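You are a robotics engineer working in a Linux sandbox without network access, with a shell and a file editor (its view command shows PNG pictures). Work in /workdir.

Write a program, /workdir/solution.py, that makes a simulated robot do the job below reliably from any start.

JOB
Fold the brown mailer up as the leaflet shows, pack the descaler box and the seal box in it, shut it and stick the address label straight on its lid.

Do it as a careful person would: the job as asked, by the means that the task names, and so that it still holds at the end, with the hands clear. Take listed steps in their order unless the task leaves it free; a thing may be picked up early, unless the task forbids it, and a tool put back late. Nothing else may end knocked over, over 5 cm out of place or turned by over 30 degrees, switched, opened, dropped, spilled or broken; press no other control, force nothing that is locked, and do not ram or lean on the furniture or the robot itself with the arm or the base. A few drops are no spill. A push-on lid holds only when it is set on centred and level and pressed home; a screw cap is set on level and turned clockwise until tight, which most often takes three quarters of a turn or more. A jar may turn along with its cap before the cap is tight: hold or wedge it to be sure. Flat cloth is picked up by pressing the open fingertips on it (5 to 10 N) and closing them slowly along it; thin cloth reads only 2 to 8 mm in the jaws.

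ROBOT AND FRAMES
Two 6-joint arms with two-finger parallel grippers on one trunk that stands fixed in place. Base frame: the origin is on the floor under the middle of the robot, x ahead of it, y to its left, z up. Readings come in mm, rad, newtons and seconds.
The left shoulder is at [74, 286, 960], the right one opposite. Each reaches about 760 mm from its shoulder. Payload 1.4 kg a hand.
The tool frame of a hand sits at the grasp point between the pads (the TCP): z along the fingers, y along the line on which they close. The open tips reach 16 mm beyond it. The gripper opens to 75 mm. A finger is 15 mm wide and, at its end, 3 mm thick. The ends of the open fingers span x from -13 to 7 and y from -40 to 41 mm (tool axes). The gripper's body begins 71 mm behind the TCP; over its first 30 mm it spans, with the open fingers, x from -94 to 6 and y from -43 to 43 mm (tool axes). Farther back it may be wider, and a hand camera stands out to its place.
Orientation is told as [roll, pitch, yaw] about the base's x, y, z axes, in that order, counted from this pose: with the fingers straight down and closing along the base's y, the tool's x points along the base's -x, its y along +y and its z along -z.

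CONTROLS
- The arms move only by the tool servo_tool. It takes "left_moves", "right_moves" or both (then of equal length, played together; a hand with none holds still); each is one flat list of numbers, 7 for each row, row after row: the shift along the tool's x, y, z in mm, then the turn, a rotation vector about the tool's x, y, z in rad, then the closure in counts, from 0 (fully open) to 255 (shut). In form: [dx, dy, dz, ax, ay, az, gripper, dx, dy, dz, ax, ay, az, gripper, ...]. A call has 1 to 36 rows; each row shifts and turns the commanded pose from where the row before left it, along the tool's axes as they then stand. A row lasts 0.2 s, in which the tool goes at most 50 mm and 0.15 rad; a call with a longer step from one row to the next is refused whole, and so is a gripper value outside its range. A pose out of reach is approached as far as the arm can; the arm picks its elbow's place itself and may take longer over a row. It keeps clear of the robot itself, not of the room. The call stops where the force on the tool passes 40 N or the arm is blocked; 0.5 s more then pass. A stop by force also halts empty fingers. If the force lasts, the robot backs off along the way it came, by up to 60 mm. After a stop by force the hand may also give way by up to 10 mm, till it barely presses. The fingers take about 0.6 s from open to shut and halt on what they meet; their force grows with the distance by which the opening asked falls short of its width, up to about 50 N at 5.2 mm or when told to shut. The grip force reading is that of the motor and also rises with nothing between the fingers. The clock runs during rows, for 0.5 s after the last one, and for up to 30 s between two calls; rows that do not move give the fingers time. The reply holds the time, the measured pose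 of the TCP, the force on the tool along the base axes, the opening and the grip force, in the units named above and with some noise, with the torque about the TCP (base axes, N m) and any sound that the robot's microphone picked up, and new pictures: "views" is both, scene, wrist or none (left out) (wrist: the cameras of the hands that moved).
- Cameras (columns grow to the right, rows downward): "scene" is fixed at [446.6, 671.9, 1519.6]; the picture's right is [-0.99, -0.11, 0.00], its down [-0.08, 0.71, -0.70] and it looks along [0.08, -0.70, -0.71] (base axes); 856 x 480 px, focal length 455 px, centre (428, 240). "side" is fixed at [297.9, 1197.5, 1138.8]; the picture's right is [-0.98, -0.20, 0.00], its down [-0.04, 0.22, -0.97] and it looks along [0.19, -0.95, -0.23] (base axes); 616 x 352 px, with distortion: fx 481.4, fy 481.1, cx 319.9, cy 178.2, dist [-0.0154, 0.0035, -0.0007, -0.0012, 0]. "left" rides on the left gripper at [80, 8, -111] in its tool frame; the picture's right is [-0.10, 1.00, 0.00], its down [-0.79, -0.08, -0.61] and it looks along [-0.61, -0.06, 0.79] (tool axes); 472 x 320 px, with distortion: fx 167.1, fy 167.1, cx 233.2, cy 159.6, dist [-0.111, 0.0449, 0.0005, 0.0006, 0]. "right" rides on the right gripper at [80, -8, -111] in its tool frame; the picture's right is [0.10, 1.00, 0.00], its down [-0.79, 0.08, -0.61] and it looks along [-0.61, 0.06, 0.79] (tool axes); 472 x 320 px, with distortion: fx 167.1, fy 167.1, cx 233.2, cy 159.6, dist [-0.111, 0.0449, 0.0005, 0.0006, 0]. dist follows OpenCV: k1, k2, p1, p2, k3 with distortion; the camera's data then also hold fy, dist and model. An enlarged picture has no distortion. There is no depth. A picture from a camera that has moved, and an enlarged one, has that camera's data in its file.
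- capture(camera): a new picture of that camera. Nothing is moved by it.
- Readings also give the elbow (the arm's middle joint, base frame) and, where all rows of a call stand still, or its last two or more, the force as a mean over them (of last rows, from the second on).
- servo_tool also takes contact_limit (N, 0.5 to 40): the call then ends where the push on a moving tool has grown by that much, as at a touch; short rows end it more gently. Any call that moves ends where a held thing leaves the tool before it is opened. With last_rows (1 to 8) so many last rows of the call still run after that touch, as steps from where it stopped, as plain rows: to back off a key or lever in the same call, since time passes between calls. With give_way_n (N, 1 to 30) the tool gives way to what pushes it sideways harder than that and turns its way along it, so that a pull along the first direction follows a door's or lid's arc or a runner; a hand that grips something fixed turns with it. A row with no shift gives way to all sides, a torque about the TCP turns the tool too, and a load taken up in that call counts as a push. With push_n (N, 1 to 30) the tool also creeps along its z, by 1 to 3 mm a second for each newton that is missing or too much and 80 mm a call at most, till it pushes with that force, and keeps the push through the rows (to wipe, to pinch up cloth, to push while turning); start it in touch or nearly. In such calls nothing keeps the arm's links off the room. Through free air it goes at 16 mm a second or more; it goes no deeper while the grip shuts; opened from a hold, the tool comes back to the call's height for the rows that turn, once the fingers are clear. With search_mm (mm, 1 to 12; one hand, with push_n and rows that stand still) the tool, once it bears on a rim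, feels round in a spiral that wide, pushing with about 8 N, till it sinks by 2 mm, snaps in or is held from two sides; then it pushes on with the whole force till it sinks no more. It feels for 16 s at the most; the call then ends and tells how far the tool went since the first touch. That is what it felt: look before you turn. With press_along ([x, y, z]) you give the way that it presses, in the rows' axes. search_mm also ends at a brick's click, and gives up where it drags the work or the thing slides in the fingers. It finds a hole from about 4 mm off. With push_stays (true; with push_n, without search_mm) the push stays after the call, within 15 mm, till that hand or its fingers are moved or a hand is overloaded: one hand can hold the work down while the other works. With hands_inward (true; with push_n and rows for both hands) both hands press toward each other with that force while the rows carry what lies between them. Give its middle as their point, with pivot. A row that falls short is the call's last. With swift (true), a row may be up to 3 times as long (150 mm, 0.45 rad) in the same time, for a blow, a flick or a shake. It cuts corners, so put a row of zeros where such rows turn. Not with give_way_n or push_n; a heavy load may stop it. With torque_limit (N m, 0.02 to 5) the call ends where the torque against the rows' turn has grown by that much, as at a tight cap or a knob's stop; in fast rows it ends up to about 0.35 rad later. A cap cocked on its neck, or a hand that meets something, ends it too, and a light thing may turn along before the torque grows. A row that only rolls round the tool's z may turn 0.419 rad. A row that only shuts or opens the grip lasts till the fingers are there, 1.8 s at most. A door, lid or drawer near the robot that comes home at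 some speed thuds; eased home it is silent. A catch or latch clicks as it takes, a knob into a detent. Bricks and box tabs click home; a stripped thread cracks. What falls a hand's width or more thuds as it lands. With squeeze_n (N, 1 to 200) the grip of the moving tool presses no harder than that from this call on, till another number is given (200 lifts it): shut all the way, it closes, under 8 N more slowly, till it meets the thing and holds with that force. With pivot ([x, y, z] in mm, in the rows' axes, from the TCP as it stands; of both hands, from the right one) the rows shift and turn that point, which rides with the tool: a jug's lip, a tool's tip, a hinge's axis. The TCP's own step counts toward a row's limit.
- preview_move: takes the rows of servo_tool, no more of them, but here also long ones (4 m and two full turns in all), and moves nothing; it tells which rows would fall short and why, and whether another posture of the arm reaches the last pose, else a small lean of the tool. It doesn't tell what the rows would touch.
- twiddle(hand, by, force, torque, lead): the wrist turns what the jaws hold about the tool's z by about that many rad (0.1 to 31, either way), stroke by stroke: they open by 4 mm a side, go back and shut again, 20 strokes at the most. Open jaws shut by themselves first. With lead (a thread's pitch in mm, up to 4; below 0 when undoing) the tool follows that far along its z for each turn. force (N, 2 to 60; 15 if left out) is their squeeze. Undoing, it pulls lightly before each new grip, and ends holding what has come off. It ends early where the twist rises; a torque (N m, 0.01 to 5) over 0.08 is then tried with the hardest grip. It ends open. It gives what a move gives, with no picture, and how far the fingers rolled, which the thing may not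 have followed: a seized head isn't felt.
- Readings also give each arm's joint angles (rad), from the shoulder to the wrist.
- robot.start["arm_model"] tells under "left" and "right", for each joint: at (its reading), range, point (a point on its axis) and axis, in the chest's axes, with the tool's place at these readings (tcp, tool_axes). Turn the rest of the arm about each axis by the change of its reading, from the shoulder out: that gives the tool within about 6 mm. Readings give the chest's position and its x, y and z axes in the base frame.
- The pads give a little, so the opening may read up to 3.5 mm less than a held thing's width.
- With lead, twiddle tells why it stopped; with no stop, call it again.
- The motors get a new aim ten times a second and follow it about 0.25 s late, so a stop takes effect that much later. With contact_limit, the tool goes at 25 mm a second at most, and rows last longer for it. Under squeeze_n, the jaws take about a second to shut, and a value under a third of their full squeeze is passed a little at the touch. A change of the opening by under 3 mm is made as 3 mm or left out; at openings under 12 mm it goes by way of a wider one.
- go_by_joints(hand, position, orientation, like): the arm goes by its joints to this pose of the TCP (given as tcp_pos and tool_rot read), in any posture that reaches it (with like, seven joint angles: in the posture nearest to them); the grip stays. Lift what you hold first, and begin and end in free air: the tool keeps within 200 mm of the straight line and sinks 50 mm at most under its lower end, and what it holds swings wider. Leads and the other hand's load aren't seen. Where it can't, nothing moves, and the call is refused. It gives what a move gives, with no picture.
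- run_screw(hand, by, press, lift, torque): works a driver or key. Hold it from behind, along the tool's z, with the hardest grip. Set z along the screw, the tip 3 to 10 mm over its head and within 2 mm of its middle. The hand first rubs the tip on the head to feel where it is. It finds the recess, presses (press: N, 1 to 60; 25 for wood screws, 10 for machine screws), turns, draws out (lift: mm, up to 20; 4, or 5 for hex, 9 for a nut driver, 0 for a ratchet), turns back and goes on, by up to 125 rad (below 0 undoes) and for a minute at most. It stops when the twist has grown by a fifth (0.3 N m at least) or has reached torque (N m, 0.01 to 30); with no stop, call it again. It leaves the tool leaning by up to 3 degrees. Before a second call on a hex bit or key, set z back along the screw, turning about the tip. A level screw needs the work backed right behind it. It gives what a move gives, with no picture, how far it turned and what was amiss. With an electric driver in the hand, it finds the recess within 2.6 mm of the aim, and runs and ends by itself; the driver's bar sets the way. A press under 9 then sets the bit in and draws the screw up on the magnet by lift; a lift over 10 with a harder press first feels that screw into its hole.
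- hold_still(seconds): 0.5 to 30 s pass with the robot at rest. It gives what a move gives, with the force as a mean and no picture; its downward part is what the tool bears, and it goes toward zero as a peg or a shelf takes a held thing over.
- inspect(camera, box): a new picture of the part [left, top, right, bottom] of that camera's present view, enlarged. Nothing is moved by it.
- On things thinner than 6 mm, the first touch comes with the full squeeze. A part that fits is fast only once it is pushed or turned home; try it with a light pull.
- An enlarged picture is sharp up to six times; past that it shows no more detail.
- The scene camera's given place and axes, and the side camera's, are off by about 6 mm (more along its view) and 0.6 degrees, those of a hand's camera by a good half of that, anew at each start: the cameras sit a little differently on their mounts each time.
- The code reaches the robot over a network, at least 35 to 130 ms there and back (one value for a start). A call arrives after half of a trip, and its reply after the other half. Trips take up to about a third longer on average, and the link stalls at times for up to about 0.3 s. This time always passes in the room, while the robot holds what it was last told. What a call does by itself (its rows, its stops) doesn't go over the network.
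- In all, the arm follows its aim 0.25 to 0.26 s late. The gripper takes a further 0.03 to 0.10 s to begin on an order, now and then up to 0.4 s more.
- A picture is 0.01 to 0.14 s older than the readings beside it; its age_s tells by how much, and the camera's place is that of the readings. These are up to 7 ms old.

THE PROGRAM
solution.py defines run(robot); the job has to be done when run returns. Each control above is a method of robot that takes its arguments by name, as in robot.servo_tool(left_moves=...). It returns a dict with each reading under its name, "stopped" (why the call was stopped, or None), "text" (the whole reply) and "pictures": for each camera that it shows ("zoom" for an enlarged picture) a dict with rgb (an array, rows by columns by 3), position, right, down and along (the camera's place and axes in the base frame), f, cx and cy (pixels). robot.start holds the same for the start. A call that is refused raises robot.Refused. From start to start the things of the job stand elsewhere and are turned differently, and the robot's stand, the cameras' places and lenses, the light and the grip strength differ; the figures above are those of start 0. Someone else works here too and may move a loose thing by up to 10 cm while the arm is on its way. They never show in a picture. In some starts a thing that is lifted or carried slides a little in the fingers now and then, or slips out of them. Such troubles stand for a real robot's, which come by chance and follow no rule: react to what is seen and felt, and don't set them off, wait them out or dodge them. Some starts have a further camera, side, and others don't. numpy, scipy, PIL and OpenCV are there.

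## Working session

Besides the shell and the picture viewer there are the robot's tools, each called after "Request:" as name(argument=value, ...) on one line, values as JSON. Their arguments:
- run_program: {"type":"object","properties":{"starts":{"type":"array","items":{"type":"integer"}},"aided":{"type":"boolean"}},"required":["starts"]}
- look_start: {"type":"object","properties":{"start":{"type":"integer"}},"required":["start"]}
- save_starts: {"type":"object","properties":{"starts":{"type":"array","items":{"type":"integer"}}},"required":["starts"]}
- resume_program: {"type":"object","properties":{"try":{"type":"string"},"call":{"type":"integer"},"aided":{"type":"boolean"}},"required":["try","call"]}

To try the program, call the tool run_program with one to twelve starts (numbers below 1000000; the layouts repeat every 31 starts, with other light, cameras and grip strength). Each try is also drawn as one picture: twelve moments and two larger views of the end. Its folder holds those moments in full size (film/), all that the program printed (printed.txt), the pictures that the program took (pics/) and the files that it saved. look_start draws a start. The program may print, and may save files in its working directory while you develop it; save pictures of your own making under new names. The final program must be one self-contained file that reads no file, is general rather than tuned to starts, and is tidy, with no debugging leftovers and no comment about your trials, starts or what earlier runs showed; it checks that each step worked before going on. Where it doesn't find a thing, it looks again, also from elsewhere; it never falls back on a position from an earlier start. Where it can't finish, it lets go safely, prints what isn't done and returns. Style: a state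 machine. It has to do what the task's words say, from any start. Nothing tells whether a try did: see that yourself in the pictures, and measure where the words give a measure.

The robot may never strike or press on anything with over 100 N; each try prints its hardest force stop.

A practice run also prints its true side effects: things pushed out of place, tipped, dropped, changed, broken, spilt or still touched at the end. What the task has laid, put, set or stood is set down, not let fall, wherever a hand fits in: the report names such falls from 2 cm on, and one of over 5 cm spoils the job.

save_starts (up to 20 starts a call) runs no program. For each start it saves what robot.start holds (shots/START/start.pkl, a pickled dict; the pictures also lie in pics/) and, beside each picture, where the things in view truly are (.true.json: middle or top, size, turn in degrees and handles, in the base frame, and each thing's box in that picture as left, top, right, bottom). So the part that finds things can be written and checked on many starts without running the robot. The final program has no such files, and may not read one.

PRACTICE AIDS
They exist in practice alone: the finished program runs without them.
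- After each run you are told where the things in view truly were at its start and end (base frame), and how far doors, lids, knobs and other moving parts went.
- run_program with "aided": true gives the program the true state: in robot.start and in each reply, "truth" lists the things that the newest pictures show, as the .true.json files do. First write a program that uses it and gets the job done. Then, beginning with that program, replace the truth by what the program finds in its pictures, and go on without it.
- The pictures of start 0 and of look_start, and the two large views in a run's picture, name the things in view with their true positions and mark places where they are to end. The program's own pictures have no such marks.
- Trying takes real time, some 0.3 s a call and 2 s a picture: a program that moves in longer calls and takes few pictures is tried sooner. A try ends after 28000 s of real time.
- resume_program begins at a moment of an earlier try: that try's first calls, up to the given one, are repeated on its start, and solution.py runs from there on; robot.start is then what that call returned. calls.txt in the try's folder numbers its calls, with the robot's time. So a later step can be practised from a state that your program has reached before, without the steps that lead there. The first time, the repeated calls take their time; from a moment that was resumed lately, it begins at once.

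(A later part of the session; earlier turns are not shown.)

```bash
cd /workdir && cat src/skills.py src/job.py
```

```text
from seeing import *

# ---------------------------------------------------------------- what both hands know how to do

CREASE_MOMENT = 0.9  # N mm for each mm of a crease's length
U, V = X, Y
OTHER = {"left": "right", "right": "left"}
DETOURS = sorted((vec(aside, -lift, fold, lift - fold, 0, 0) for aside in (0, 0.3, 0.6) for lift in (0, 0.15, 0.3, 0.5, 0.75)
                  for fold in (0, 0.35, -0.3)), key=np.linalg.norm)


def leaning(along_u, along_v, flat_side):
    """Axes of a hand whose fingers point down and by so many degrees along u and v."""
    return tool_axes(vec(np.tan(np.radians(along_u)), np.tan(np.radians(along_v)), -1), flat_side)


def touching(point, axes, direction, gap=0.0, force=0.0, finger=None):
    """The goal in which the foremost part of the fingertips, or of the one on that side, meets a point and pushes."""
    sides = (-1, 1) if finger is None else (np.sign(axes[:, 1] @ finger),)
    corners = np.array([(x, s * (gap / 2 + y), TIP[2]) for x in (-7, 7) for s in sides for y in (0, 3)])
    lead = corners @ axes.T @ direction
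    weights = np.exp(lead - lead.max())
    return Goal(point, axes, gap, weights @ corners / weights.sum(), force * direction)


class Skills:
    def __init__(self, robot):
        self.hands = Hands(robot)
        self.eyes = Eyes(self.hands)
        self.mailer, self.held = None, None
        self.parking = {side: min((vec(-SIGN[side] * heading, 0.0, 1.65, 1.35, np.pi / 2, 0) for heading in (0.8, 1.2, 1.6, 2.0)),
                                  key=lambda joints: self.eyes.share_hidden(arm_spheres(side, joints, OPEN))) for side in SIGN}

    def clearance(self, side, joints, gap, things):
        """The least distance of an arm from the robot, the table, the things on the board and the spheres given."""
        spheres = arm_spheres(side, joints, gap)
        beside_board = np.hypot(np.maximum(spheres[:, 1] - 30, 0), np.maximum(spheres[:, 2] - TABLE - 90, 0))
        return min(gap_to_trunk(spheres), gap_between(spheres, things),
                   (np.minimum(spheres[:, 2] - TABLE, beside_board) - spheres[:, 3]).min())

    def swing(self, side, goal):
        """Takes a hand through free air, by way of the joints, with the least detour that keeps it clear."""
        arm, other = self.hands[side], self.hands[OTHER[side]]
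        things = arm_spheres(other.side, other.joints + other.errors[:6], other.gap)
        if self.mailer:
            things = np.vstack([things, self.mailer.spheres()])
        start, end, share = arm.joints_for(arm.goal), arm.joints_for(goal), np.linspace(0, 1, 13)[:, None]
        gap, best = max(arm.gap, goal.gap), (-np.inf, None)
        for detour in DETOURS:
            path = start + (end - start) * share + np.sin(np.pi * share) * detour * [-SIGN[side], 1, 1, 1, 1, 1]
            path[1:-1] = np.clip(path[1:-1], JOINT_LOW + 0.08, JOINT_HIGH - 0.08)
            gaps = np.array([self.clearance(side, joints + arm.errors[:6], gap, things) for joints in path])
            spare = (gaps - np.minimum(20, np.minimum(gaps[0] + 60 * share, gaps[-1] + 60 * (1 - share))[:, 0] - 3)).min()
            best = max(best, (spare, path), key=lambda pair: pair[0])
            if spare >= 0:
                break
        arm.trim = np.zeros(6)
        count = 2 if abs(end - start).max() < 0.9 else 1
        self.hands.move(speed=240, turn=42, **{side: [arm.goal_at(joints, gap=goal.gap) for joints in best[1][count:-1:count]] + [goal]})

    def park(self, *sides):
        for side in sides:
            self.swing(side, self.hands[side].goal_at(self.parking[side], gap=OPEN))

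    def look(self, doubts=(), drift=8.0):
        views = [self.eyes.scene_view(self.mailer.place(0, 30, 0), 300)] + [self.eyes.hand_view(side) for side in SIGN if abs(self.hands[side].joints - self.parking[side]).max() > 0.2]
        self.mailer, share, sure = fit_mailer(views, self.mailer, dict(doubts), drift)
        if self.held:
            self.note_hold(*self.held[:2])
        return views, share, sure

    def note_hold(self, side, spot):
        """Notes where a spot of the floor, and the mailer's heading, lie in the hand that holds it."""
        position, axes = self.hands[side].pose()
        self.held = side, spot, (self.mailer.place(spot) - position) @ axes, self.mailer.place.axes[:, 0] @ axes

    def follow(self):
        """Takes the mailer's place from the hand that holds it."""
        side, spot, point, heading = self.held
        position, axes = self.hands[side].pose()
        yaw = self.mailer.place.yaw + wrap(np.degrees(np.arctan2(*(axes @ heading)[1::-1])) - self.mailer.place.yaw)
        self.mailer.place = Frame(*(position + axes @ point - about(Z, yaw) @ spot)[:2], yaw)

    def pin(self, side, point, axes, force=14.0, gap=0.0, above=90.0):
        """Presses the fingertips down on a point."""
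        hands, goal = self.hands, touching(point, axes, -Z, gap, force)
        free = goal.but(force=(0, 0, 0))
        self.swing(side, free.shifted(above * unit(Z - axes[:, 2])))
        hands.move(speed=100, **{side: free.shifted(6 * Z)})
        hands.settle(side, within=2)
        hands.move(speed=50, **{side: goal})

    def drag(self, side, target):
        """Draws the mailer along with the hand that pins it."""
        arm, place = self.hands[side], self.mailer.place
        pinned = arm.goal.shifted(target - place.origin)
        self.hands.move(speed=80, **{side: [arm.goal.but(force=-6 * Z), pinned.but(force=2.6 * unit(target - place.origin) - 6 * Z)]})
        self.hands.settle(side, pressed=[Z], within=2)
        self.hands.move(**{side: pinned})
        self.mailer.place = Frame(*target[:2], place.yaw)

    def lift_off(self, side, way=None):
        """Takes the strain off an arm, sideways first, and draws the hand back."""
        arm = self.hands[side]
        free = Goal(*arm.pose(), arm.goal.gap, np.zeros(3)).held_at(arm.goal.at)
        way = 90 * unit(Z - free.axes[:, 2]) if way is None else way
        arm.trim = np.zeros(6)
        self.hands.move(speed=100, **{side: [free.but(force=Z * min(0, arm.goal.force[2]))] * 2 + [free, free.shifted(way)]})

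    def scoop(self, side, panel, edge, axes, degrees, push, gap=OPEN, follow=1.0, curl=0.0):
        """Lifts a panel off the table: the pad of one open finger presses against its edge and rises with it."""
        hands, place = self.hands, self.mailer.place
        _, hinge, outward, _ = PANELS[panel]
        hinge = place(*(vec(*edge) - outward[:2] * ((vec(*edge) - hinge) @ outward[:2])), CARD / 2)
        outward = place.axes @ outward
        lowest = touching(hinge, axes, -Z, gap).at
        at = vec(lowest[0], np.sign(axes[:, 1] @ outward) * gap / 2, TIP[2])
        goal = Goal(place(*edge, max(0, (axes @ (at - lowest))[2])), axes, gap, at)
        beside = goal.shifted(7 * outward)
        self.swing(side, beside.shifted(60 * unit(Z - axes[:, 2])))
        hands.move(speed=100, **{side: beside.shifted(8 * Z)})
        hands.settle(side, within=1.5)
        hands.move(speed=40, **{side: [beside.but(force=-3 * Z), goal.but(force=-3 * Z - push * outward)]})
        self.show("on edge", side)
        lift, crease = CREASE_MOMENT * crease_length(panel) / np.linalg.norm(goal.point - hinge), np.cross(outward, Z)
        path = []
        for angle in np.linspace(0, degrees, 7)[1:]:
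            turn = about(crease, angle)
            point = hinge + turn @ (goal.point - hinge) * (1 - curl * (angle / degrees) ** 2)
            force = turn @ ((1 + lift * min(1, angle / 15)) * Z - push * outward)
            path.append(goal.but(point=point, axes=about(crease, follow * angle) @ axes, force=force))
        hands.move(speed=200, turn=42, **{side: path})
        self.show("scooped", side)
        eased = hands[side].goal.but(force=(0, 0, 0))
        hands.move(speed=60, **{side: [eased, eased.shifted(turn @ (25 * outward + 10 * Z))]})

    def pushing(self, panel, spot, axes, angle, gap=0.0, off=0.0, finger=None):
        """The goal in which the fingertips hold a panel at an angle by a spot on its underside, or stand off from it."""
        _, hinge, outward, _ = PANELS[panel]
        turn, shift = Mailer(self.mailer.place, {**self.mailer.angles, panel: angle}).poses()[panel]
        force = 0.0 if off else CREASE_MOMENT * crease_length(panel) / ((vec(*spot) - hinge) @ outward[:2])
        return touching(turn @ vec(*spot, -off) + shift, axes, turn[:, 2], gap, force, finger)

    def calibration_goals(self, side, count):
        """Postures, as unlike each other as can be, from which the hand's camera sees the blank."""
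        arm, place, choices = self.hands[side], self.mailer.place, []
        dice = np.random.default_rng(0)
        while len(choices) < 150:
            point = place(dice.uniform(-170, 130), dice.uniform(-170, 200), dice.uniform(45, 130))
            axes = rotation(vec(dice.uniform(-0.9, 0.9), dice.uniform(-0.8, 0.3), 0)) @ about(Z, dice.uniform(-150, 150)) @ tool_axes(-Z, -X)
            goal = Goal(point, axes, OPEN)
            eye, look = goal.position + axes @ CAMERA_PLACE[side], axes @ CAMERA_AXES[side][:, 2]
            if look[2] > -0.55 or np.linalg.norm(eye + look * (TABLE - eye[2]) / look[2] - place(0, 50, 0)) > 150:
                continue
            joints = arm.joints_for(goal)
            spheres = arm_spheres(side, joints, OPEN)
            floor = TABLE + np.where(spheres[:, 1] < 90, 115, 35)
            if joint_room(joints) > 0.15 and gap_to_trunk(spheres) > 30 and (spheres[:, 2] - spheres[:, 3] > floor).all():
                choices.append((joints, goal))
        weight = vec(2, 1.5, 1, 1, 1.3, 0.5)
        chosen = [min(choices, key=lambda choice: abs(choice[0][4] - np.pi / 2) + abs(choice[0][5]) - 2 * joint_room(choice[0]))]
        while len(chosen) < count:
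            chosen.append(max(choices, key=lambda choice: min(np.linalg.norm((choice[0] - c[0]) * weight) for c in chosen)))
        return [chosen[0][1]] + [goal for _, goal in sorted(chosen[1:], key=lambda choice: choice[0][5])]

    def calibrate(self):
        hands, eyes = self.hands, self.eyes
        scene = eyes.scene_view(self.mailer.place(0, 70, 0), 330)
        in_scene, score = find_blank(scene.camera)
        place, sightings, mounts = in_scene, [], {}
        self.mailer = Mailer(place)
        for side in SIGN:
            arm, shots = hands[side], []
            goals = self.calibration_goals(side, 11)
            for goal in goals:
                self.swing(side, goal)
                hands.wait()
                camera = eyes.picture(side)
                shots.append((camera, joints_of_picture(arm, camera)))
            self.park(side)
            brightest = shots[0][0].placed(np.zeros(3), np.eye(3))
            brightest.image = np.percentile([camera.image for camera, _ in shots], 75, axis=0)
            mounts[side] = fit_mount(side, brightest)
            if mounts[side] is None:
                raise Trouble(f"the {side} hand's fingers were not seen")
            hidden = hand_mask(in_hand(brightest, side, mounts[side]), OPEN)
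            for camera, joints in shots:
                pivot = arm.pose_at(joints, arm.errors)[0]
                found = locate_camera(true_camera(arm, camera, joints, arm.errors), place, hidden, pivot)
                if found:
                    seen = found[0].placed(place.local(found[0].position), place.axes.T @ found[0].axes)
                    sightings.append((side, joints, place.local(pivot), seen, found[1]))
                    place, misses = fit_arms(hands, sightings, mounts, place)
            if sum(sighting[0] == side for sighting in sightings) < 7 or np.median(misses) > 2.5:
                raise Trouble(f"the {side} arm could not be measured against the blank")
        self.misses = misses
        pivot = in_scene.origin
        rough = np.r_[place.origin - pivot, 0, 0, np.radians(place.yaw - in_scene.yaw)]
        points, ways = blank_outline()
        moved = scene.camera.moved(rough, pivot)
        fit = fit_camera(moved, scene.warmth, place(points), ways @ place.axes.T, place.origin,
                         vec(3, 3, 10, 0.012, 0.012, 0.005), (6, 4, 3, 2), scene.hidden)
        true, given = moved.moved(fit[0], place.origin), eyes.scene
        eyes.scene_error = np.r_[true.position - given.position, rotation_vector(true.axes @ scene.camera.axes.T @ rotation(eyes.scene_error[0][3:]))], given.position
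        self.mailer = Mailer(place)
from skills import *

# ---------------------------------------------------------------- the job

TURNING_SPOT = vec(395, 280, TABLE)
WALL_SPOT = Frame(410, 235, 10)
HOLD_DOWN = 18.0
EAR_KNOTS = (-36, 40, 100, 150)
EAR_STROKES = {  # where a right ear is touched; at each knot, the fingers' lean along u and v and where their flat side faces
    "back": ((141, 96), ((-54, 20, 276), (-47, 25, 268), (-46, 42, 233), (-54, 55, 214))),
    "front": ((136, -98), ((-46, 3, 249), (-46, 12, 249), (-46, 45, 249), (-62, 30, 249))),
}
ROLL = (  # the inner and the outer fingertip, and the force, each outward and upward
    ((180, 88), (207, 72), (0, 0)), ((150, 105), (187, 77), (-1, 0)), ((105, 120), (150, 73), (-1.5, 0)),
    ((63, 108), (116, 55), (-2, -1.5)), ((45, 85), (99, 40), (-2, -3)), ((42, 64), (99, 38), (-1, -2.5)),
    ((48, 40), (99, 30), (-1, -2)), ((54, 20), (99, 20), (-1, -2)), ((56, 8), (99, 9), (-1, -2)))


class Job(Skills):
    def find_blank(self):
        self.park("left", "right")
        place, score = find_blank(self.eyes.scene_view().camera)
        if score < 0.45:
            raise Trouble("the flat mailer was not found")
        self.mailer = Mailer(place)

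    def slide_blank(self, target):
        self.pin("left", self.mailer.place(0, 0, CARD), tool_axes(-Z, -X), force=6)
        self.drag("left", target)
        self.lift_off("left")

    def turn_blank(self, yaw, spot, way):
        """The right hand pins the middle of the floor and the left one pushes a spot of the blank's edge round it."""
        hands, place = self.hands, self.mailer.place
        outward = unit((place.origin - SHOULDER["right"]) * [1, 1, 0])
        self.pin("right", place(0, 0, CARD), tool_axes(1.1 * outward - Z, np.cross(outward, Z)), force=6)

        def on_edge(frame, off=0.0, force=0.0):
            point, push = frame(spot - off * way), frame.axes @ way
            away = (point - SHOULDER["left"]) * [1, 1, 0]
            axes = tool_axes(unit(away) * np.clip((np.linalg.norm(away) - 380) / 350, 0, 1) - Z, -away)
            goal = touching(point, axes, -Z, force=3)
            return goal.shifted(-push * (push @ axes @ (touching(point, axes, push).at - goal.at)), force=goal.force + force * push)

        self.pin("left", on_edge(place, 10).point, on_edge(place, 10).axes, force=3)
        frames = [Frame(*place.origin[:2], angle) for angle in np.linspace(place.yaw, yaw, 2 + int(abs(yaw - place.yaw) / 8))]
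        hands.move(speed=80, left=[on_edge(frame, force=3) for frame in frames])
        hands.settle("left", pressed=[Z], within=3)
< truncated lines 254-320 >
... angle in (115, 90, 70)])
        self.lift_off("left", place.axes @ vec(0, 75, 0))
        self.mailer.angles.update({"back": 88, "lid": -15, "left back ear": -30, "right back ear": -30})
        self.mailer.place = place.moved(*-15 * place.axes[:2, 1], 0)
        self.look({"back": 15, "lid": 20, "flap": 10, "left back ear": 20, "right back ear": 20}, 15)

    def raise_front_wall(self):
        hands, place = self.hands, self.mailer.place
        axes, flap = place.axes, self.mailer.poses()["flap"][0]
        grip = self.mailer.gripping("flap", (0, 268), 0.5 * U, 50)
        self.swing("left", grip.shifted(75 * flap[:, 1]))
        hands.settle("left", within=2)
        hands.move(left=grip)
        self.close_on("left", grip, squeeze=25)
        shift = vec(0, 295 - place.origin[1], 0)
        self.mailer.place = place = place.moved(*shift[:2], 0)
        down = grip.shifted(shift, gap=0)
        hands.move(speed=80, left=[grip.shifted(10 * Z, gap=0), down.turned(place(-120, 0, 0), about(axes[:, 1], -10)).shifted(6 * Z)])
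        hands.settle("left", within=3)
        self.show("lifted", "left")

        def wedge(v):
            return touching(place(-24, v, 1), axes @ leaning(8, 58, -U), -Z, OPEN)

        self.swing("right", wedge(-145).shifted(70 * Z))
        hands.move(right=wedge(-142).shifted(2 * Z))
        hands.settle("right", within=2)
        hands.move(speed=60, right=wedge(-102).but(force=axes @ vec(0, 1, -1)))
        self.show("under", "right")
        hands.move(speed=60, left=down)
        hands.move(dwell=3, left=down.but(gap=50))
        hands.move(left=down.shifted(70 * flap[:, 1], gap=50))
        self.look({"front": 10, "back": 5, "lid": 5}, 15)
        place = self.mailer.place
        self.pin("left", place(28, 13, CARD), place.axes @ leaning(0, 4, -U), force=18, above=150)
        self.show("pinned", "left", "right")

        lifting = self.wall_pusher("front", -24, lambda angle: 50, lambda angle: leaning(np.interp(angle, (40, 120), (8, 32)), 58, -U), OPEN)
        for angle in (25, 45, 65, 85, 102):
            hands.track("right", [lifting(angle, 3.6 + angle / 60)])
            self.show(f"lift {angle}", "right")
        pushing = self.wall_pusher("front", -24, lambda angle: 53,
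                                   lambda angle: leaning(np.interp(angle, (40, 120), (8, 32)), np.interp(angle, (70, 130), (58, 45)), -U))
        back = -45 * pushing(50).axes[:, 2]
        hands["right"].trim = np.zeros(6)
        hands.move(right=[lifting(75, 2), lifting(50, off=3), lifting(50, off=3).shifted(back)])
        hands.move(dwell=2, right=pushing(50, off=3).shifted(back))
        hands.move(right=pushing(50, off=6))
        hands.settle("right", within=2)
        self.show("again", "right")
        for angle, force in ((70, 2), (90, 4), (110, 5.5), (130, 6.5), (140, 9)):
            hands.track("right", [pushing(angle, force)])
            self.show(f"push {angle}", "right")
        hands.press(right=place.axes @ vec(0, 2, -9))
        self.lift_off("left", 60 * Z)
        pressing = self.wall_pusher("front", 40, lambda angle: 57, lambda angle: leaning(0, 0, -U))
        hands.move(left=pressing(137, off=10))
        hands.settle("left", within=1.5)
        hands.move(speed=60, left=pressing(139).but(force=-5 * Z))
        self.crush("front", 158, left=place.axes @ vec(0, 5, -25), right=place.axes @ vec(0, 2, -9))
        hands.move(speed=100, left=[pressing(150, 6), pressing(135, off=10)], right=[pushing(150), pushing(136).but(force=place.axes @ vec(0, 1, -5))])
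        hands.move(left=pressing(135, off=10).shifted(120 * Z + 30 * place.axes[:, 1]))
        hands.move(speed=80, right=[pushing(angle, off=2) for angle in (130, 110, 90, 75)])
        self.lift_off("right", place.axes @ vec(-20, -30, 90))
        self.mailer.angles.update({"front": 85, "left front ear": -10, "right front ear": -10})
        self.look({"front": 15, "back": 10, "lid": 10, "left front ear": 15, "right front ear": 15}, 15)

    def close_on(self, side, goal, least=1.2, squeeze=40):
        self.hands.move(dwell=5, options={"squeeze_n": squeeze}, **{side: goal.but(gap=0)})
        if self.hands[side].gap < least:
            raise Trouble(f"the {side} hand closed on nothing")
        self.hands[side].holding = True

    def grip_wall(self, side, panel, spot, skew):
        """Takes a standing wall between the fingers, which come down along it."""
        hands, goal = self.hands, self.mailer.gripping(panel, spot, skew, 36)
        up = self.mailer.poses()[panel][0] @ PANELS[panel][2]
        self.swing(side, goal.shifted(85 * up))
        hands.move(speed=100, **{side: goal.shifted(48 * up)})
        hands.settle(side, within=1.5)
        hands.move(speed=80, **{side: goal})
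        hands.settle(side, within=1.5)
        self.close_on(side, goal)

    def bend(self, side, panel, degrees):
        """Folds the panel that a hand holds to an angle."""
        goal, (_, hinge, outward, _) = self.hands[side].goal, PANELS[panel]
        centre, crease = self.mailer.point(panel, *hinge), self.mailer.poses()[panel][0] @ np.cross(outward, Z)
        self.hands.move(speed=60, **{side: [goal.turned(centre, about(crease, (degrees - self.mailer.angles[panel]) * t)) for t in (0.5, 1)]})
        self.mailer.angles[panel] = degrees

    def carry(self, side, target, lift=5.0, helped=False):
        """The hand that holds the mailer lifts it a little and sets it down in another place; the other may go along."""
        hands, place = self.hands, self.mailer.place
        goals = {side: hands[side].goal.but(force=(0, 0, 0))}
        if helped:
            goals[OTHER[side]] = hands[OTHER[side]].goal
        shift, turn = target.origin - place.origin, target.yaw - place.yaw
        places = [place.moved(*shift[:2] * t, turn * t).raised(lift) for t in np.linspace(0, 1, 2 + int(abs(turn) / 15))]
        self.mailer.place = target
        hands.move(speed=100, turn=30, **{hand: [goal.carried(place, there) for there in places] for hand, goal in goals.items()})
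        hands.settle(side, within=1.5)
        goals[side] = goals[side].but(force=-HOLD_DOWN * Z)
        hands.move(speed=40, **{hand: goal.carried(place, target) for hand, goal in goals.items()})

    def fold_ear(self, side, wall, most=150):
        """Sweeps an ear round with the closed fingertips, so far that it springs back to about square."""
        hands, s, ear = self.hands, SIGN[side], f"{side} {wall} ear"
        (u, v), leans = EAR_STROKES[wall]

        def pushing(angle, off=0.0):
            along_u, along_v, facing = (np.interp(angle, EAR_KNOTS, values) for values in zip(*leans))
            axes = self.mailer.place.axes @ leaning(s * along_u, along_v, vec(*polar(facing), 0) * [s, 1, 1])
            return self.pushing(ear, (s * u, v - (angle - 60) / 20 * (wall == "back")), axes, angle, off=off)

        self.follow()
        start = self.mailer.angles[ear]
        ready = pushing(start, 14)
        self.swing(side, ready.shifted(-70 * ready.axes[:, 2] + 15 * Z))
        hands.move(speed=100, **{side: ready.shifted(-35 * ready.axes[:, 2])})
        hands.settle(side, within=2)
        hands.move(speed=100, **{side: ready})
        self.show("ready", side)
        for angles in np.array_split(np.linspace(start, most, 14), 5):
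            self.follow()
            hands.move(speed=70, **{side: [pushing(angle) for angle in angles]})
            hands[side].correct(gain=0.5)
            self.show(f"ear {angles[-1]:.0f}", side)
        hands.settle(side, within=1.5, tries=2)
        self.show("most", side)
        hands.move(speed=80, **{side: [pushing(angle, 2) for angle in (most - 15, 105, 85)]})
        self.lift_off(side, -70 * hands[side].goal.axes[:, 2])
        self.mailer.angles[ear] = 0.54 * most

    def raise_side(self, side, target=None):
        """Scoops up a side's inner wall, grips it, and draws the outer wall up by it while the mailer slides to the target."""
        hands, holder, s = self.hands, OTHER[side], SIGN[side]
        self.follow()
        down, place, skew, inner = hands[holder].goal, self.mailer.place, 0.65 * V, f"{side} inner"

        def folded(outer, rolled):
            return self.mailer.folded({f"{side} outer": outer, f"{side} rim": rolled / 2, inner: rolled / 2})

        outward, axes = s * place.axes[:, 0], folded(8, 54).gripping(inner, (0, 0), skew).axes

        def on_edge(angle, gap, off=0.0):
            along, up = polar(angle)
            force = min(1.6, angle / 15) * (along * Z - up * outward) - 1.5 * along * (along * outward + up * Z)
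            return Goal(place(s * (164 + (66 + off) * along), -8, 14 - 4 * up + 66 * up), axes, gap,
                        vec(0, np.sign(axes[:, 1] @ outward) * gap / 2, 6), 0 * Z if off else force)

        self.swing(side, on_edge(0, 60, 14).shifted(60 * Z))
        rolled = self.mailer.angles[f"{holder} outer"] > 45
        lifted = place.raised(8, vec(-s * (HALF_WIDTH if rolled else SIDE_EDGE), 0, 0), about(V, -(2.2 if rolled else 1.5) * s))
        hands.move(speed=80, **{side: on_edge(0, 60, 14), holder: down.carried(place, lifted, force=Z)})
        hands.settle(side, within=2)
        self.show("beside", side, holder)
        hands.move(speed=40, **{side: [on_edge(0, 60), on_edge(14, 60)]})
        self.show("on edge", side, holder)
        hands.move(speed=60, **{side: on_edge(30, 60), holder: down})
        for angle, gap in ((30, 60), (45, 50), (60, 40), (68, 30)):
            hands.track(side, [on_edge(angle, gap)])
            self.show(f"scooped {angle}", side, holder)

        def pulling(outer, rolled, gap=0.0, force=0.0):
            state = folded(outer, rolled)
            return state.gripping(inner, (214 * s, -8), skew, gap).but(force=force * state.poses()[f"{side} outer"][0][:, 2])

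        self.follow()
        hands.track(side, [pulling(5, 57, 26)])
        hands.settle(side, within=2)
        self.show("round", side)
        self.close_on(side, pulling(5, 57))
        self.show("gripped", side)
        hands[side].trim = np.zeros(6)
        hands.move(speed=60, **{side: [pulling(20, 48, force=1.5), pulling(35, 38, force=2)]})
        self.show("pulled", side, holder)
        if target:
            self.carry(holder, target, helped=True)
            self.show("carried", side, holder)
        for outer, rolled in ((55, 25), (75, 12), (88, 2), (96, -4)):
            self.follow()
            hands.move(speed=60, **{side: pulling(outer, rolled, force=1.5 + outer / 60)})
            turn = folded(outer, rolled).poses()[f"{side} outer"][0]
            hands[side].correct([turn[:, 0], turn[:, 1]], gain=0.6)
            self.show(f"outer {outer}", side, holder)
        hands[side].trim = np.zeros(6)
        hands.move(speed=80, **{side: [pulling(75, 12, force=1), pulling(55, 25)]})
        hands.move(dwell=2, **{side: pulling(55, 25, 40)})
        hands.move(**{side: pulling(55, 25, 40).shifted(50 * Z)})
        self.mailer = folded(48, 22)

    def straddling(self, side, inner, outer, force=(0, 0)):
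        """The goal with the fingers across a side wall; each tip, and the force, is given outward and upward."""
        s, place = SIGN[side], self.mailer.place
        span = np.subtract(outer, inner)
        axes = place.axes @ about(V, s * np.degrees(np.arctan2(-span[1], span[0]))) @ leaning(0, 33, -V)
        gap = np.linalg.norm(span)
        at = TIP - Y * gap / 2 * np.sign(axes[:, 1] @ place.axes[:, 0] * s)
        return Goal(place(s * inner[0], 4, inner[1]), axes, gap, at, place.axes @ vec(s * force[0], 0, force[1]))

    def roll_side(self, side):
        """One finger holds the outer wall up while the other rolls the inner wall over and down; a pinch drives its tabs home."""
        hands, outward = self.hands, SIGN[side] * self.mailer.place.axes[:, 0]
        hands[side].holding = False
        start = self.straddling(side, (205, 80), (232, 67))
        self.swing(side, start.shifted(60 * Z))
        hands.move(**{side: start})
        hands.settle(side, within=2)
        for inner, outer, force in ROLL:
            hands.track(side, [self.straddling(side, inner, outer, force)], pressed=[outward] if outer[0] < 100 else ())
            self.show(f"roll {inner}", side)
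        hands.settle(side, pressed=[outward], within=1.5, tries=2)
        self.show("low", side)
        for inner in (65, 74, 82):
            hands.move(speed=40, dwell=1, options={"squeeze_n": 30}, **{side: self.straddling(side, (inner, 8), (99, 8 + (99 - inner) / 20), (-1, -1))})
            self.show(f"close {inner}", side)
        hands.move(dwell=5, **{side: self.straddling(side, (94, 8), (95, 8.03)).but(gap=0)})
        self.show("pinched", side, OTHER[side])
        place, tip = self.mailer.place, hands[side].point()
        self.mailer.place = place.moved(*(place.local(tip)[0] - SIGN[side] * 95.3) * place.axes[:2, 0], 0)
        self.note_hold(*self.held[:2])
        self.seat_tabs(side)
        self.mailer.angles.update({f"{side} {part}": 90 for part in ("outer", "rim", "inner", "front ear", "back ear")})

    def seat_tabs(self, side):
        """Pinches the rolled wall lightly and strokes it downward till its tabs click into their slots."""
        hands = self.hands
        hands.heard = ""
        high = self.straddling(side, (93, 42), (94, 42))
        for squeeze in (8, 12, 5):
            hands.move(dwell=2, **{side: hands[side].goal.but(gap=20, force=(0, 0, 0))})
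            hands.move(speed=80, **{side: high.but(gap=20)})
            hands.settle(side, within=1.5, tries=2)
            self.show("high", side)
            hands.move(dwell=6, options={"squeeze_n": squeeze}, **{side: high.but(gap=0)})
            self.show("pinched", side)
            for force in (8, 14, 20, 26):
                hands.move(speed=60, dwell=1, **{side: high.but(gap=0, force=-force * Z)})
                self.show(f"drag {force}", side)
                if "click" in hands.heard:
                    return self.let_go(side, 30, 60 * Z)
        raise Trouble(f"the {side} tabs did not click")

    def hold_side(self, side):
        """Takes a rolled wall between the fingers and presses it on the table."""
        hands, place, s = self.hands, self.mailer.place, SIGN[side]
        grip = Goal(place(s * 95, -10, 25), place.axes @ leaning(0, 36, -V), 34)
        hands.move(dwell=2, **{side: grip.shifted(58 * Z)})
        hands.settle(side, within=1.5)
        hands.move(speed=80, **{side: grip})
        hands.settle(side, within=1.5)
        self.close_on(side, grip)
        self.note_hold(side, vec(s * 95, 0, 0))

    def let_go(self, side, gap=36, way=70 * Z):
        arm = self.hands[side]
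        free = Goal(*arm.pose(), 0, np.zeros(3))
        arm.trim, arm.holding = np.zeros(6), False
        self.hands.move(speed=80, **{side: free})
        self.hands.move(dwell=2, **{side: free.but(gap=gap)})
        self.hands.move(**{side: free.shifted(way, gap=gap)})
```

```bash
cd /workdir && sed -n 44,120p src/job.py
```

```text
        self.pin("left", on_edge(place, 10).point, on_edge(place, 10).axes, force=3)
        frames = [Frame(*place.origin[:2], angle) for angle in np.linspace(place.yaw, yaw, 2 + int(abs(yaw - place.yaw) / 8))]
        hands.move(speed=80, left=[on_edge(frame, force=3) for frame in frames])
        hands.settle("left", pressed=[Z], within=3)
        self.show("turned", "left", "right")
        self.lift_off("left")
        self.lift_off("right")
        self.mailer.place = frames[-1]

    def place_blank(self):
        if self.mailer.place.yaw < -60:
            self.turn_blank(-48, vec(-205, 57, 0), -V)
            self.look(drift=20)
        self.turn_blank(WALL_SPOT.yaw, vec(83, 265, 0), -U)
        self.look(drift=20)
        self.park("right")
        self.slide_blank(WALL_SPOT.origin)
        self.look(drift=20)

    def wall_pusher(self, panel, across, radius, lean, gap=0.0):
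        """The goals in which a fingertip pushes a wall over; its lean and its distance from the crease go by the angle."""
        def pushing(angle, force=0.0, off=0.0):
            spot = across, PANELS[panel][2][1] * (HALF_DEPTH + radius(angle))
            goal = self.pushing(panel, spot, self.mailer.place.axes @ lean(angle), angle, gap, off, -Z if gap else None)
            return goal.but(force=force * unit(goal.force)) if force else goal

        return pushing

    def crush(self, wall, degrees, **forces):
        """Presses a folded-over wall down till the left fingertip shows that it has come to an angle."""
        arm, (_, hinge, outward, _) = self.hands["left"], PANELS[wall]
        for share in (0.55, 0.8, 0.95) + (1,) * 12:
            self.hands.press(dwell=2, **{**forces, "left": share * forces["left"]})
            tip = self.mailer.place.local(arm.point(arm.goal.at)) - vec(*hinge, CARD)
            angle = np.degrees(np.arctan2(tip[2], tip @ outward))
            self.show(f"press {share} {tip.round()} {angle:.0f}", *forces)
            if angle > degrees - 2:
                return
        raise Trouble(f"the {wall} wall's crease did not give")

    def raise_back_wall(self):
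        hands, place = self.hands, self.mailer.place
        self.swing("left", Goal(place(0, FLAP_EDGE, 90), place.axes @ leaning(0, -5, -U), OPEN))
        self.pin("right", place(0, 2, CARD), place.axes @ leaning(36, 28, -U), force=11)
        hands.move(right=hands["right"].goal.but(force=place.axes @ vec(0, 1.5, -11)))
        self.scoop("left", "back", (0, FLAP_EDGE), place.axes @ leaning(0, -5, -U), 44, 4.5, curl=0.04)
        self.mailer.angles.update(lid=12)
        self.look({"flap": 10, "lid": 15, "back": 5})
        place = self.mailer.place

        def wedge(radius, degrees, askew, lean, force=(0, 0, 0)):
            along, up = polar(degrees)
            return Goal(place(0, HALF_DEPTH + radius * along, radius * up), place.axes @ about(Z, askew) @ leaning(0, -lean, -U), force=place.axes @ force)

        hands.move(left=[wedge(280, 30, 20, 20), wedge(265, 6, 25, 42), wedge(255, 2, 25, 45), wedge(205, 3, 22, 50),
                         wedge(185, 20, 18, 52), wedge(165, 48, 10, 55)])
        hands.move(speed=100, left=[wedge(110, 38, 5, 58), wedge(82, 12, 0, 58)])
        hands.settle("left", within=2)
        hands.move(speed=60, left=[wedge(70, 3, 0, 58, (0, 0, -1)), wedge(50, 3, 0, 58, (0, -2, -1))])
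        pushing = self.wall_pusher("back", 0, lambda angle: np.interp(angle, (100, 130), (52, 60)),
                                   lambda angle: leaning(0, -np.interp(angle, (110, 135, 150), (58, 46, 22)), -U))
        for angle, force in ((20, 4), (45, 4), (75, 4), (100, 5), (120, 7), (135, 9)):
            hands.track("left", [pushing(angle, force)])
            self.show(f"push {angle}", "left")
        hands.press(left=place.axes @ vec(0, -2.5, -9))
        self.lift_off("right", place.axes @ vec(-20, -130, 70))
        self.park("right")
        self.show("unpinned", "left")
        hands.move(left=hands["left"].goal.but(axes=pushing(150).axes))
        self.crush("back", 163, left=place.axes @ vec(0, -7.5, -30))
        hands.move(speed=100, left=[pushing(150, 10), pushing(135, 3)] + [pushing(angle, off=2) for angle in (115, 90, 70)])
        self.lift_off("left", place.axes @ vec(0, 75, 0))
        self.mailer.angles.update({"back": 88, "lid": -15, "left back ear": -30, "right back ear": -30})
        self.mailer.place = place.moved(*-15 * place.axes[:2, 1], 0)
        self.look({"back": 15, "lid": 20, "flap": 10, "left back ear": 20, "right back ear": 20}, 15)
```

```bash
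cd /workdir && cat src/mailer.py src/seeing.py src/dev.py
```

```text
from geometry import *

# ---------------------------------------------------------------- the mailer
# Its own axes: u to its right, v toward its lid, from the middle of its floor.

CARD = 3.0
WALL = 63.0
HALF_DEPTH, HALF_WIDTH, EAR_HINGE, WING_HINGE = 61.5, 98.3, 94.8, 87.0
LID_HINGE, FLAP_HINGE, FLAP_EDGE, SIDE_EDGE = 124.4, 244.6, 303.0, 230.3
SIGN = {"left": -1, "right": 1}


def symmetric(half):
    return half + [(-u, v) for u, v in half[::-1]]


def panel_table():
    """name: (parent, a point of the hinge, the way in which the panel lies from it, corners)"""
    ear = [(EAR_HINGE, 64.5), (149, 64.5), (153, 68.5), (153, 106), (129, 120), (EAR_HINGE, 122)]
    wing = [(WING_HINGE, 128), (100, 131), (115, 140), (130, 158), (142, 178), (142, 220), (WING_HINGE, 238)]
    panels = {
        "floor": (None, (0, 0), Y, symmetric([(HALF_WIDTH, -HALF_DEPTH), (HALF_WIDTH, HALF_DEPTH)])),
        "front": ("floor", (0, -HALF_DEPTH), -Y, symmetric([(95, -LID_HINGE), (95, -HALF_DEPTH)])),
        "back": ("floor", (0, HALF_DEPTH), Y, symmetric([(95, HALF_DEPTH), (95, LID_HINGE)])),
        "lid": ("back", (0, LID_HINGE), Y, symmetric([(88, LID_HINGE), (88, FLAP_HINGE)])),
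        "flap": ("lid", (0, FLAP_HINGE), Y, symmetric([(83, FLAP_HINGE), (83, 283), (77, 297), (63, FLAP_EDGE)])),
    }
    for side, s in SIGN.items():
        for name, parent, hinge, corners in (
                ("front ear", "front", EAR_HINGE, [(u, -v) for u, v in ear[::-1]]),
                ("back ear", "back", EAR_HINGE, ear),
                ("wing", "lid", WING_HINGE, wing),
                ("outer", "floor", HALF_WIDTH, [(HALF_WIDTH, -63), (161.4, -63), (161.4, 63), (HALF_WIDTH, 63)]),
                ("rim", f"{side} outer", 161.4, [(161.4, -59), (168.2, -59), (168.2, 59), (161.4, 59)]),
                ("inner", f"{side} rim", 168.2, [(168.2, -59), (230, -56), (230, 56), (168.2, 59)])):
            panels[f"{side} {name}"] = parent, (s * hinge, 0), s * X, [(s * u, v) for u, v in corners[::s]]
    return panels


PANELS = panel_table()


def crease_length(panel):
    _, _, outward, corners = PANELS[panel]
    return np.ptp(np.array(corners) @ np.cross(outward, Z)[:2])


def panel_poses(angles):
    """For each panel the turn and shift that take its points from the flat blank to the folded mailer."""
    poses = {}
    for name, (parent, hinge, outward, _) in PANELS.items():
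        turn, shift = poses.get(parent, (np.eye(3), np.zeros(3)))
        fold, pivot = about(np.cross(outward, Z), angles.get(name, 0.0)), vec(*hinge, CARD / 2)
        poses[name] = turn @ fold, shift + turn @ (pivot - fold @ pivot)
    return poses


def blank_outline(step=3.0):
    """Points on the flat blank's upper edge, and the way along the edge (card on the left) at each."""
    lines = [[(11, -124.4), (95, -124.4)], [(95, -122), (129, -120), (153, -106), (153, -68.5)],
             [(168.2, -59), (230, -56), (230, -48)], [(230, -17), (230, 17)], [(230, 48), (230, 56), (168.2, 59)],
             [(153, 68.5), (153, 106), (129, 120), (105, 121.4)], [(115, 140), (130, 158), (142, 178), (142, 220), (90, 237)],
             [(83, 247), (83, 283), (77, 297), (63, 303), (0, 303)]]
    points, ways = [], []
    for line in lines + [[(-u, v) for u, v in line[::-1]] for line in lines]:
        for a, b in zip(line, line[1:]):
            a, b = vec(*a, CARD), vec(*b, CARD)
            count = max(1, int(np.linalg.norm(b - a) / step))
            points += [a + (b - a) * (i + 0.5) / count for i in range(count)]
            ways += [unit(b - a)] * count
    return np.array(points), np.array(ways)
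from cameras import *

# ---------------------------------------------------------------- seeing the folded mailer


def panel_edges(step=4.0):
    """For each panel, points round the edge of both its faces, and the way along the edge at each."""
    edges = {}
    for name, (*_, corners) in PANELS.items():
        points, ways = [], []
        for a, b in zip(corners, corners[1:] + corners[:1]):
            a, b = vec(*a, 0), vec(*b, 0)
            count = max(1, int(np.linalg.norm(b - a) / step))
            points += [a + (b - a) * (i + 0.5) / count for i in range(count)]
            ways += [unit(b - a)] * count
        edges[name] = np.vstack([points, points + CARD * Z]), np.vstack([ways, ways])
    return edges


def panel_rings():
    """Each panel's outline, with enough points on it to bend in a wide lens."""
    return {name: np.array([vec(*a, CARD / 2) + vec(*np.subtract(b, a), 0) * t
                            for a, b in zip(corners, corners[1:] + corners[:1]) for t in (0, 0.25, 0.5, 0.75)])
            for name, (*_, corners) in PANELS.items()}


def panel_grids(step=14.0):
    """Points spread over each panel."""
    grid = np.mgrid[-240:240:step, -130:310:step].reshape(2, -1).T
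    return {name: np.vstack([RINGS[name]] + [vec(*p, CARD / 2) for p in grid if cv2.pointPolygonTest(np.float32(corners), p, False) > 0])
            for name, (*_, corners) in PANELS.items()}


EDGES, RINGS = panel_edges(), panel_rings()
GRIDS = panel_grids()


class Mailer:
    """Where the mailer lies and how far each of its creases is folded, in degrees."""

    def __init__(self, place, angles=()):
        self.place, self.angles = place, {**dict.fromkeys(PANELS, 0.0), **dict(angles)}

    def changed(self, change, names):
        return Mailer(self.place.moved(*change[:3]), {**self.angles, **{n: self.angles[n] + d for n, d in zip(names, change[3:])}})

    def folded(self, angles, place=None):
        return Mailer(place or self.place, {**self.angles, **angles})

    def gripping(self, panel, spot, skew, gap=0.0):
        """The goal with a spot of a panel between the pads. The fingers point toward its crease and along skew,
        and their flat side faces away from skew."""
        turn, shift = self.poses()[panel]
        return Goal(turn @ vec(*spot, CARD / 2) + shift, turn @ tool_axes(skew - PANELS[panel][2], -skew), gap, np.zeros(3))

    def poses(self):
        return {name: (self.place.axes @ turn, self.place(shift)) for name, (turn, shift) in panel_poses(self.angles).items()}

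    def point(self, panel, u, v, w=CARD / 2):
        turn, shift = self.poses()[panel]
        return turn @ vec(u, v, w) + shift

    def edges(self):
        poses = self.poses()
        return (np.vstack([EDGES[name][0] @ turn.T + shift for name, (turn, shift) in poses.items()]),
                np.vstack([EDGES[name][1] @ turn.T for name, (turn, _) in poses.items()]))

    def spheres(self):
        points = np.vstack([GRIDS[name] @ turn.T + shift for name, (turn, shift) in self.poses().items()])
        return np.c_[points, np.full(len(points), 3.0)]

    def silhouette(self, camera, scale=1.0, faces=(0,)):
        mask = np.zeros([int(n * scale) for n in camera.image.shape[:2]], np.uint8)
        for name, (turn, shift) in self.poses().items():
            for w in faces:
                pixels = (camera.project((RINGS[name] + w * Z) @ turn.T + shift) + 0.5) * scale - 0.5
                cv2.fillPoly(mask, [np.int32(np.clip(pixels, -4000, 4000) * 16)], 1, shift=4)
        return mask


class View:
    """A camera in its true place, and which of its pixels the robot hides."""

    def __init__(self, camera, hidden):
        self.camera, self.hidden, self.warmth = camera, np.uint8(hidden), camera.warmth()
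        self.scale = 200 / camera.image.shape[1]
        size = [int(n * self.scale) for n in camera.image.shape[1::-1]]
        self.votes = cv2.resize((camera.card() - 0.5) * (hidden == 0), size, interpolation=cv2.INTER_AREA)

    def agreement(self, mailer):
        return float((self.votes * mailer.silhouette(self.camera, self.scale)).sum())


def search_mailer(views, mailer, doubts, drift):
    """Moves the mailer and its doubtful creases, step by smaller step, till its silhouette covers the card best."""
    names = list(doubts)
    spread = vec(drift, drift, drift / 2.5, *doubts.values())
    change = np.zeros(len(spread))

    def merit(x):
        return sum(view.agreement(mailer.changed(x, names)) for view in views) - 2 * ((x / spread) ** 2).sum()

    best = merit(change)
    for size in (1, 0.5, 0.25, 0.25, 0.12):
        for k in range(len(spread)):
            for trial in [change + np.eye(len(spread))[k] * spread[k] * size * t for t in (-2, -1, -0.5, 0.5, 1, 2)]:
                score = merit(trial)
                if score > best:
                    best, change = score, trial
    return change, spread


def fit_mailer(views, mailer, doubts, drift=8.0):
    """The mailer as the views show it, the share of its outline found, and how sure each doubtful crease now is."""
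    names = list(doubts)
    change, spread = search_mailer(views, mailer, doubts, drift)
    for reach in (6, 4, 3, 2):
        guess, found, expected = mailer.changed(change, names), [], 0
        points, ways = guess.edges()
        for view in views:
            cover = guess.silhouette(view.camera, 2.0, (-CARD / 2, CARD / 2))
            pixels, normals = view.camera.normals(points, ways)
            normals *= np.where(sample(cover, 2 * (pixels + 3 * normals) + 0.5) > 0, -1, 1)[:, None]
            covered = [sample(cover, 2 * (pixels + k * normals) + 0.5) > 0 for k in (-3, 0.9, 2, 4)]
            seen = covered[0] & ~np.any(covered[1:], 0) & view.camera.shows(pixels) & (sample(view.hidden, pixels) == 0)
            if seen.sum() > 10:
                edges, fall = find_edges(view.warmth, pixels[seen], normals[seen], reach)
                clear = fall > 0.2 * np.percentile(fall, 75)
                found.append((view.camera, np.flatnonzero(seen)[clear], edges[clear], normals[seen][clear]))
                expected += seen.sum()
        if not found:
            return mailer, 0.0, doubts

        def misfit(x):
            points = mailer.changed(x, names).edges()[0]
            return np.concatenate([((camera.project(points[used]) - edges) * normals).sum(1)
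                                   for camera, used, edges, normals in found] + [x / spread])

        fit = least_squares(misfit, change, loss="cauchy", f_scale=max(0.7, reach / 4), x_scale=spread, ftol=1e-4)
        change = fit.x
    sure = 2 * np.sqrt(np.diag(np.linalg.pinv(fit.jac.T @ fit.jac)))[3:]
    return mailer.changed(change, names), (abs(fit.fun[:-len(spread)]) < 1.5).sum() / expected, dict(zip(names, sure))


class Eyes:
    """Takes pictures and puts their cameras in their true places."""

    def __init__(self, hands):
        self.hands, self.robot = hands, hands.robot
        self.scene = Camera(self.robot.start["pictures"]["scene"])
        self.scene_error = np.zeros(6), self.scene.position

    def picture(self, name):
        return Camera(self.robot.capture(camera=name)["pictures"][name])

    def share_hidden(self, spheres):
        """How much of the table the spheres hide from the scene camera."""
        rays = np.mgrid[220:700:30, -400:500:30, TABLE:TABLE + 1].reshape(3, -1).T - self.scene.position
        rays /= np.linalg.norm(rays, axis=1, keepdims=True)
        centres = spheres[:, :3] - self.scene.position
        return ((centres**2).sum(1) - (rays @ centres.T) ** 2 < (spheres[:, 3] + 15) ** 2).any(1).mean()

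    def robot_mask(self, camera, sides):
        mask = np.zeros(camera.image.shape[:2], np.uint8)
        for arm in (self.hands[side] for side in sides):
            for sphere in arm_spheres(arm.side, arm.joints + arm.errors[:6], arm.gap):
                centre = sphere[:3] + arm.errors[6:9]
                depth = (centre - camera.position) @ camera.axes[:, 2]
                if depth > 1.5 * sphere[3]:
                    radius = (sphere[3] + 5) / depth * camera.focal[0] + 2
                    cv2.circle(mask, [int(v) for v in camera.project(centre)], int(radius), 1, -1)
        return mask

    def hand_view(self, side):
        arm, camera = self.hands[side], self.picture(side)
        true = true_camera(arm, camera, joints_of_picture(arm, camera), arm.errors)
        hidden = hand_mask(in_hand(camera, side, arm.errors[11:]), arm.gap) | self.robot_mask(true, set(SIGN) - {side})
        return View(true, hidden | camera.dark(2))

    def scene_view(self, centre=None, half=300.0):
        if centre is None:
            camera = self.picture("scene")
        else:
            given = self.scene.moved(*self.scene_error)
            pixels = given.project(centre + half * np.array([X, -X, Y, -Y, 0.8 * Z]))
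            size = vec(*self.scene.image.shape[1::-1])
            box = np.r_[np.clip(pixels.min(0), 0, size - 40), np.clip(pixels.max(0), 40, size)]
            camera = Camera(self.robot.inspect(camera="scene", box=[int(v) for v in box])["pictures"]["zoom"])
        camera = camera.moved(*self.scene_error)
        return View(camera, self.robot_mask(camera, SIGN) | camera.dark(2))
"""experiment helpers: a spying robot, checkpoints for resume, dry runs"""
import pickle,glob,os,sys,traceback,json
from job import *
np.set_printoptions(precision=1,suppress=True,linewidth=200)
SHORT={'front wall':'F','back wall':'B','right front ear':'rfe','left front ear':'lfe','right back ear':'rbe','left back ear':'lbe','right outer wall':'RO','left outer wall':'LO','right wall top':'RT','left wall top':'LT','right inner wall':'RI','left inner wall':'LI','lid':'LID','tuck flap':'TF','right lid wing':'rw','left lid wing':'lw'}
KNOWN={'stopped','text','time_s','pictures','truth','chest position','chest axes'}
class Spy:
    def __init__(s,robot): s.robot=robot;s.start=dict(robot.start);s.start['pictures']={'scene':pickle.load(open('/workdir/shots/0/start.pkl','rb'))['pictures']['scene'],**robot.start.get('pictures',{})};s.n=0;s.truth=robot.start.get('truth');s.Refused=robot.Refused;s.last=robot.start;s.log=[];s.known={}
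    def __getattr__(s,name):
        def call(**k):
            r=getattr(s.robot,name)(**k);s.n+=1
            if r.get('truth'): s.truth=r['truth'];s.known.update(s.things())
            if 'left_tcp_pos' in r:
                s.last=r;extra={k:v for k,v in r.items() if k not in KNOWN and not k.startswith(('left_','right_')) and 'joints allow' not in k}
                if extra: print('   #%d extra'%s.n,extra)
            s.log.append((s.n,name,s.angles(),r.get('time_s')))
            return r
        return call
    def things(s):
        t=s.truth;t=t['things'] if isinstance(t,dict) else t
        return {x['name']:x for x in t or []}
    def angles(s):
        now=s.things();th={**s.known,**now};m=th.get('brown mailer',{})
        return '%s y%d%s '%(','.join(str(int(v)) for v in m.get('centre',[])),m.get('yaw',0),' t%d'%m['tilt'] if m.get('tilt') else '')+' '.join('%s%s%d'%(SHORT.get(n[13:],n[13:]),'=' if n in now else '?',t['now']) for n,t in sorted(th.items()) if 'now' in t and abs(t['now'])>=1)
class Dev(Job):
    dry=False
    def __init__(s,robot):
        s.spy=Spy(robot);Job.__init__(s,s.spy)
    def show(s,tag,*sides):
        o='#%d %s'%(s.spy.n,tag);f=lambda v:','.join('%.0f'%x for x in v)
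        for h in sides:
            a=s.hands[h];M=s.mailer.place.axes if s.mailer else np.eye(3);o+=' |%s e%s F%s'%(h[0],f(-a.miss()[:3]@M),f(a.push()@M))+(' g%.1f'%a.gap if abs(a.gap-a.goal.gap)>1.5 else '')
        print(o,'|',s.spy.angles())
    def seen(s,tag=''):
        m=s.mailer;print('   seen',tag,m.place.origin[:2],'%.1f'%m.place.yaw,' '.join('%s=%.0f'%(''.join(w[0] for w in n.split()) if ' ' in n else n,a) for n,a in m.angles.items() if abs(a)>=1))
    def look(s,*a,tag='',**k):
        if s.dry: return
        views,share,sure=Job.look(s,*a,**k);s.seen(tag+' q%.2f'%share+''.join(' ~%.0f'%v for v in sure.values()));s.overlay(views,'v');return views,share,sure
    def checkpoint(s,name):
        if s.dry: return
        st={k:v for k,v in vars(s).items() if k not in('spy','hands','eyes')}
        pickle.dump((s.spy.n,st,s.hands.arms,{k:v for k,v in vars(s.eyes).items() if k not in('hands','robot')}),open('cp_%s.pkl'%name,'wb'));print('checkpoint',name,'call',s.spy.n)
    def restore(s,run,name):
        s.spy.n,st,s.hands.arms,ey=pickle.load(open(glob.glob('/workdir/runs/%s*/cp_%s.pkl'%(run,name))[0],'rb'));st.pop('dry',0);st.pop('touching',0);vars(s).update(st);vars(s.eyes).update(ey)
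        if s.dry: s.spy.robot.set(s.hands.arms)
    def snap(s,cam='scene',centre=None,half=220):
        if s.dry: return
        if cam in SIGN: return s.eyes.picture(cam)
        c=s.eyes.scene if cam=='scene' else s.cams.get(cam) or Camera(pickle.load(open('/workdir/shots/0/start.pkl','rb'))['pictures']['side'])
        P=s.mailer.place(0,0,50) if centre is None else centre;x,y=c.project(P);h=half/((P-c.position)@c.axes[:,2])*c.focal[0];H,W=c.image.shape[:2]
        s.spy.inspect(camera=cam,box=[int(max(0,x-h*1.3)),int(max(0,y-h)),int(min(W,x+h*1.3)),int(min(H,y+h))])
    def overlay(s,views,name):
        for i,v in enumerate(views):
            im=np.ascontiguousarray(np.uint8(v.camera.image[...,::-1]));k=2 if im.shape[1]<500 else 1;im=cv2.resize(im,None,fx=k,fy=k)
            for p in v.camera.project(s.mailer.edges()[0][::2]): cv2.circle(im,tuple(int(x) for x in np.clip((p+.5)*k,-9,5000)),0,(0,0,255),-1)
            cv2.imwrite('ov_%04d_%s%d.png'%(s.spy.n,name,i),im)
def experiment(f):
    def run(robot):
        d=Dev(robot);d.dry=getattr(robot,'dry',False) is True
        d.cams={k:Camera(v) for k,v in robot.start.get('pictures',{}).items() if k in('scene','side')}
        try: f(d)
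        except Trouble as e:
            print('TROUBLE',e,[l.strip()[-60:] for l in traceback.format_exc().split('\n') if 'File' in l][1:-2])
            d.show('trouble','left','right');d.snap()
        finally:
            if not d.dry: pickle.dump(d.spy.log,open('log.pkl','wb'))
    return run
```

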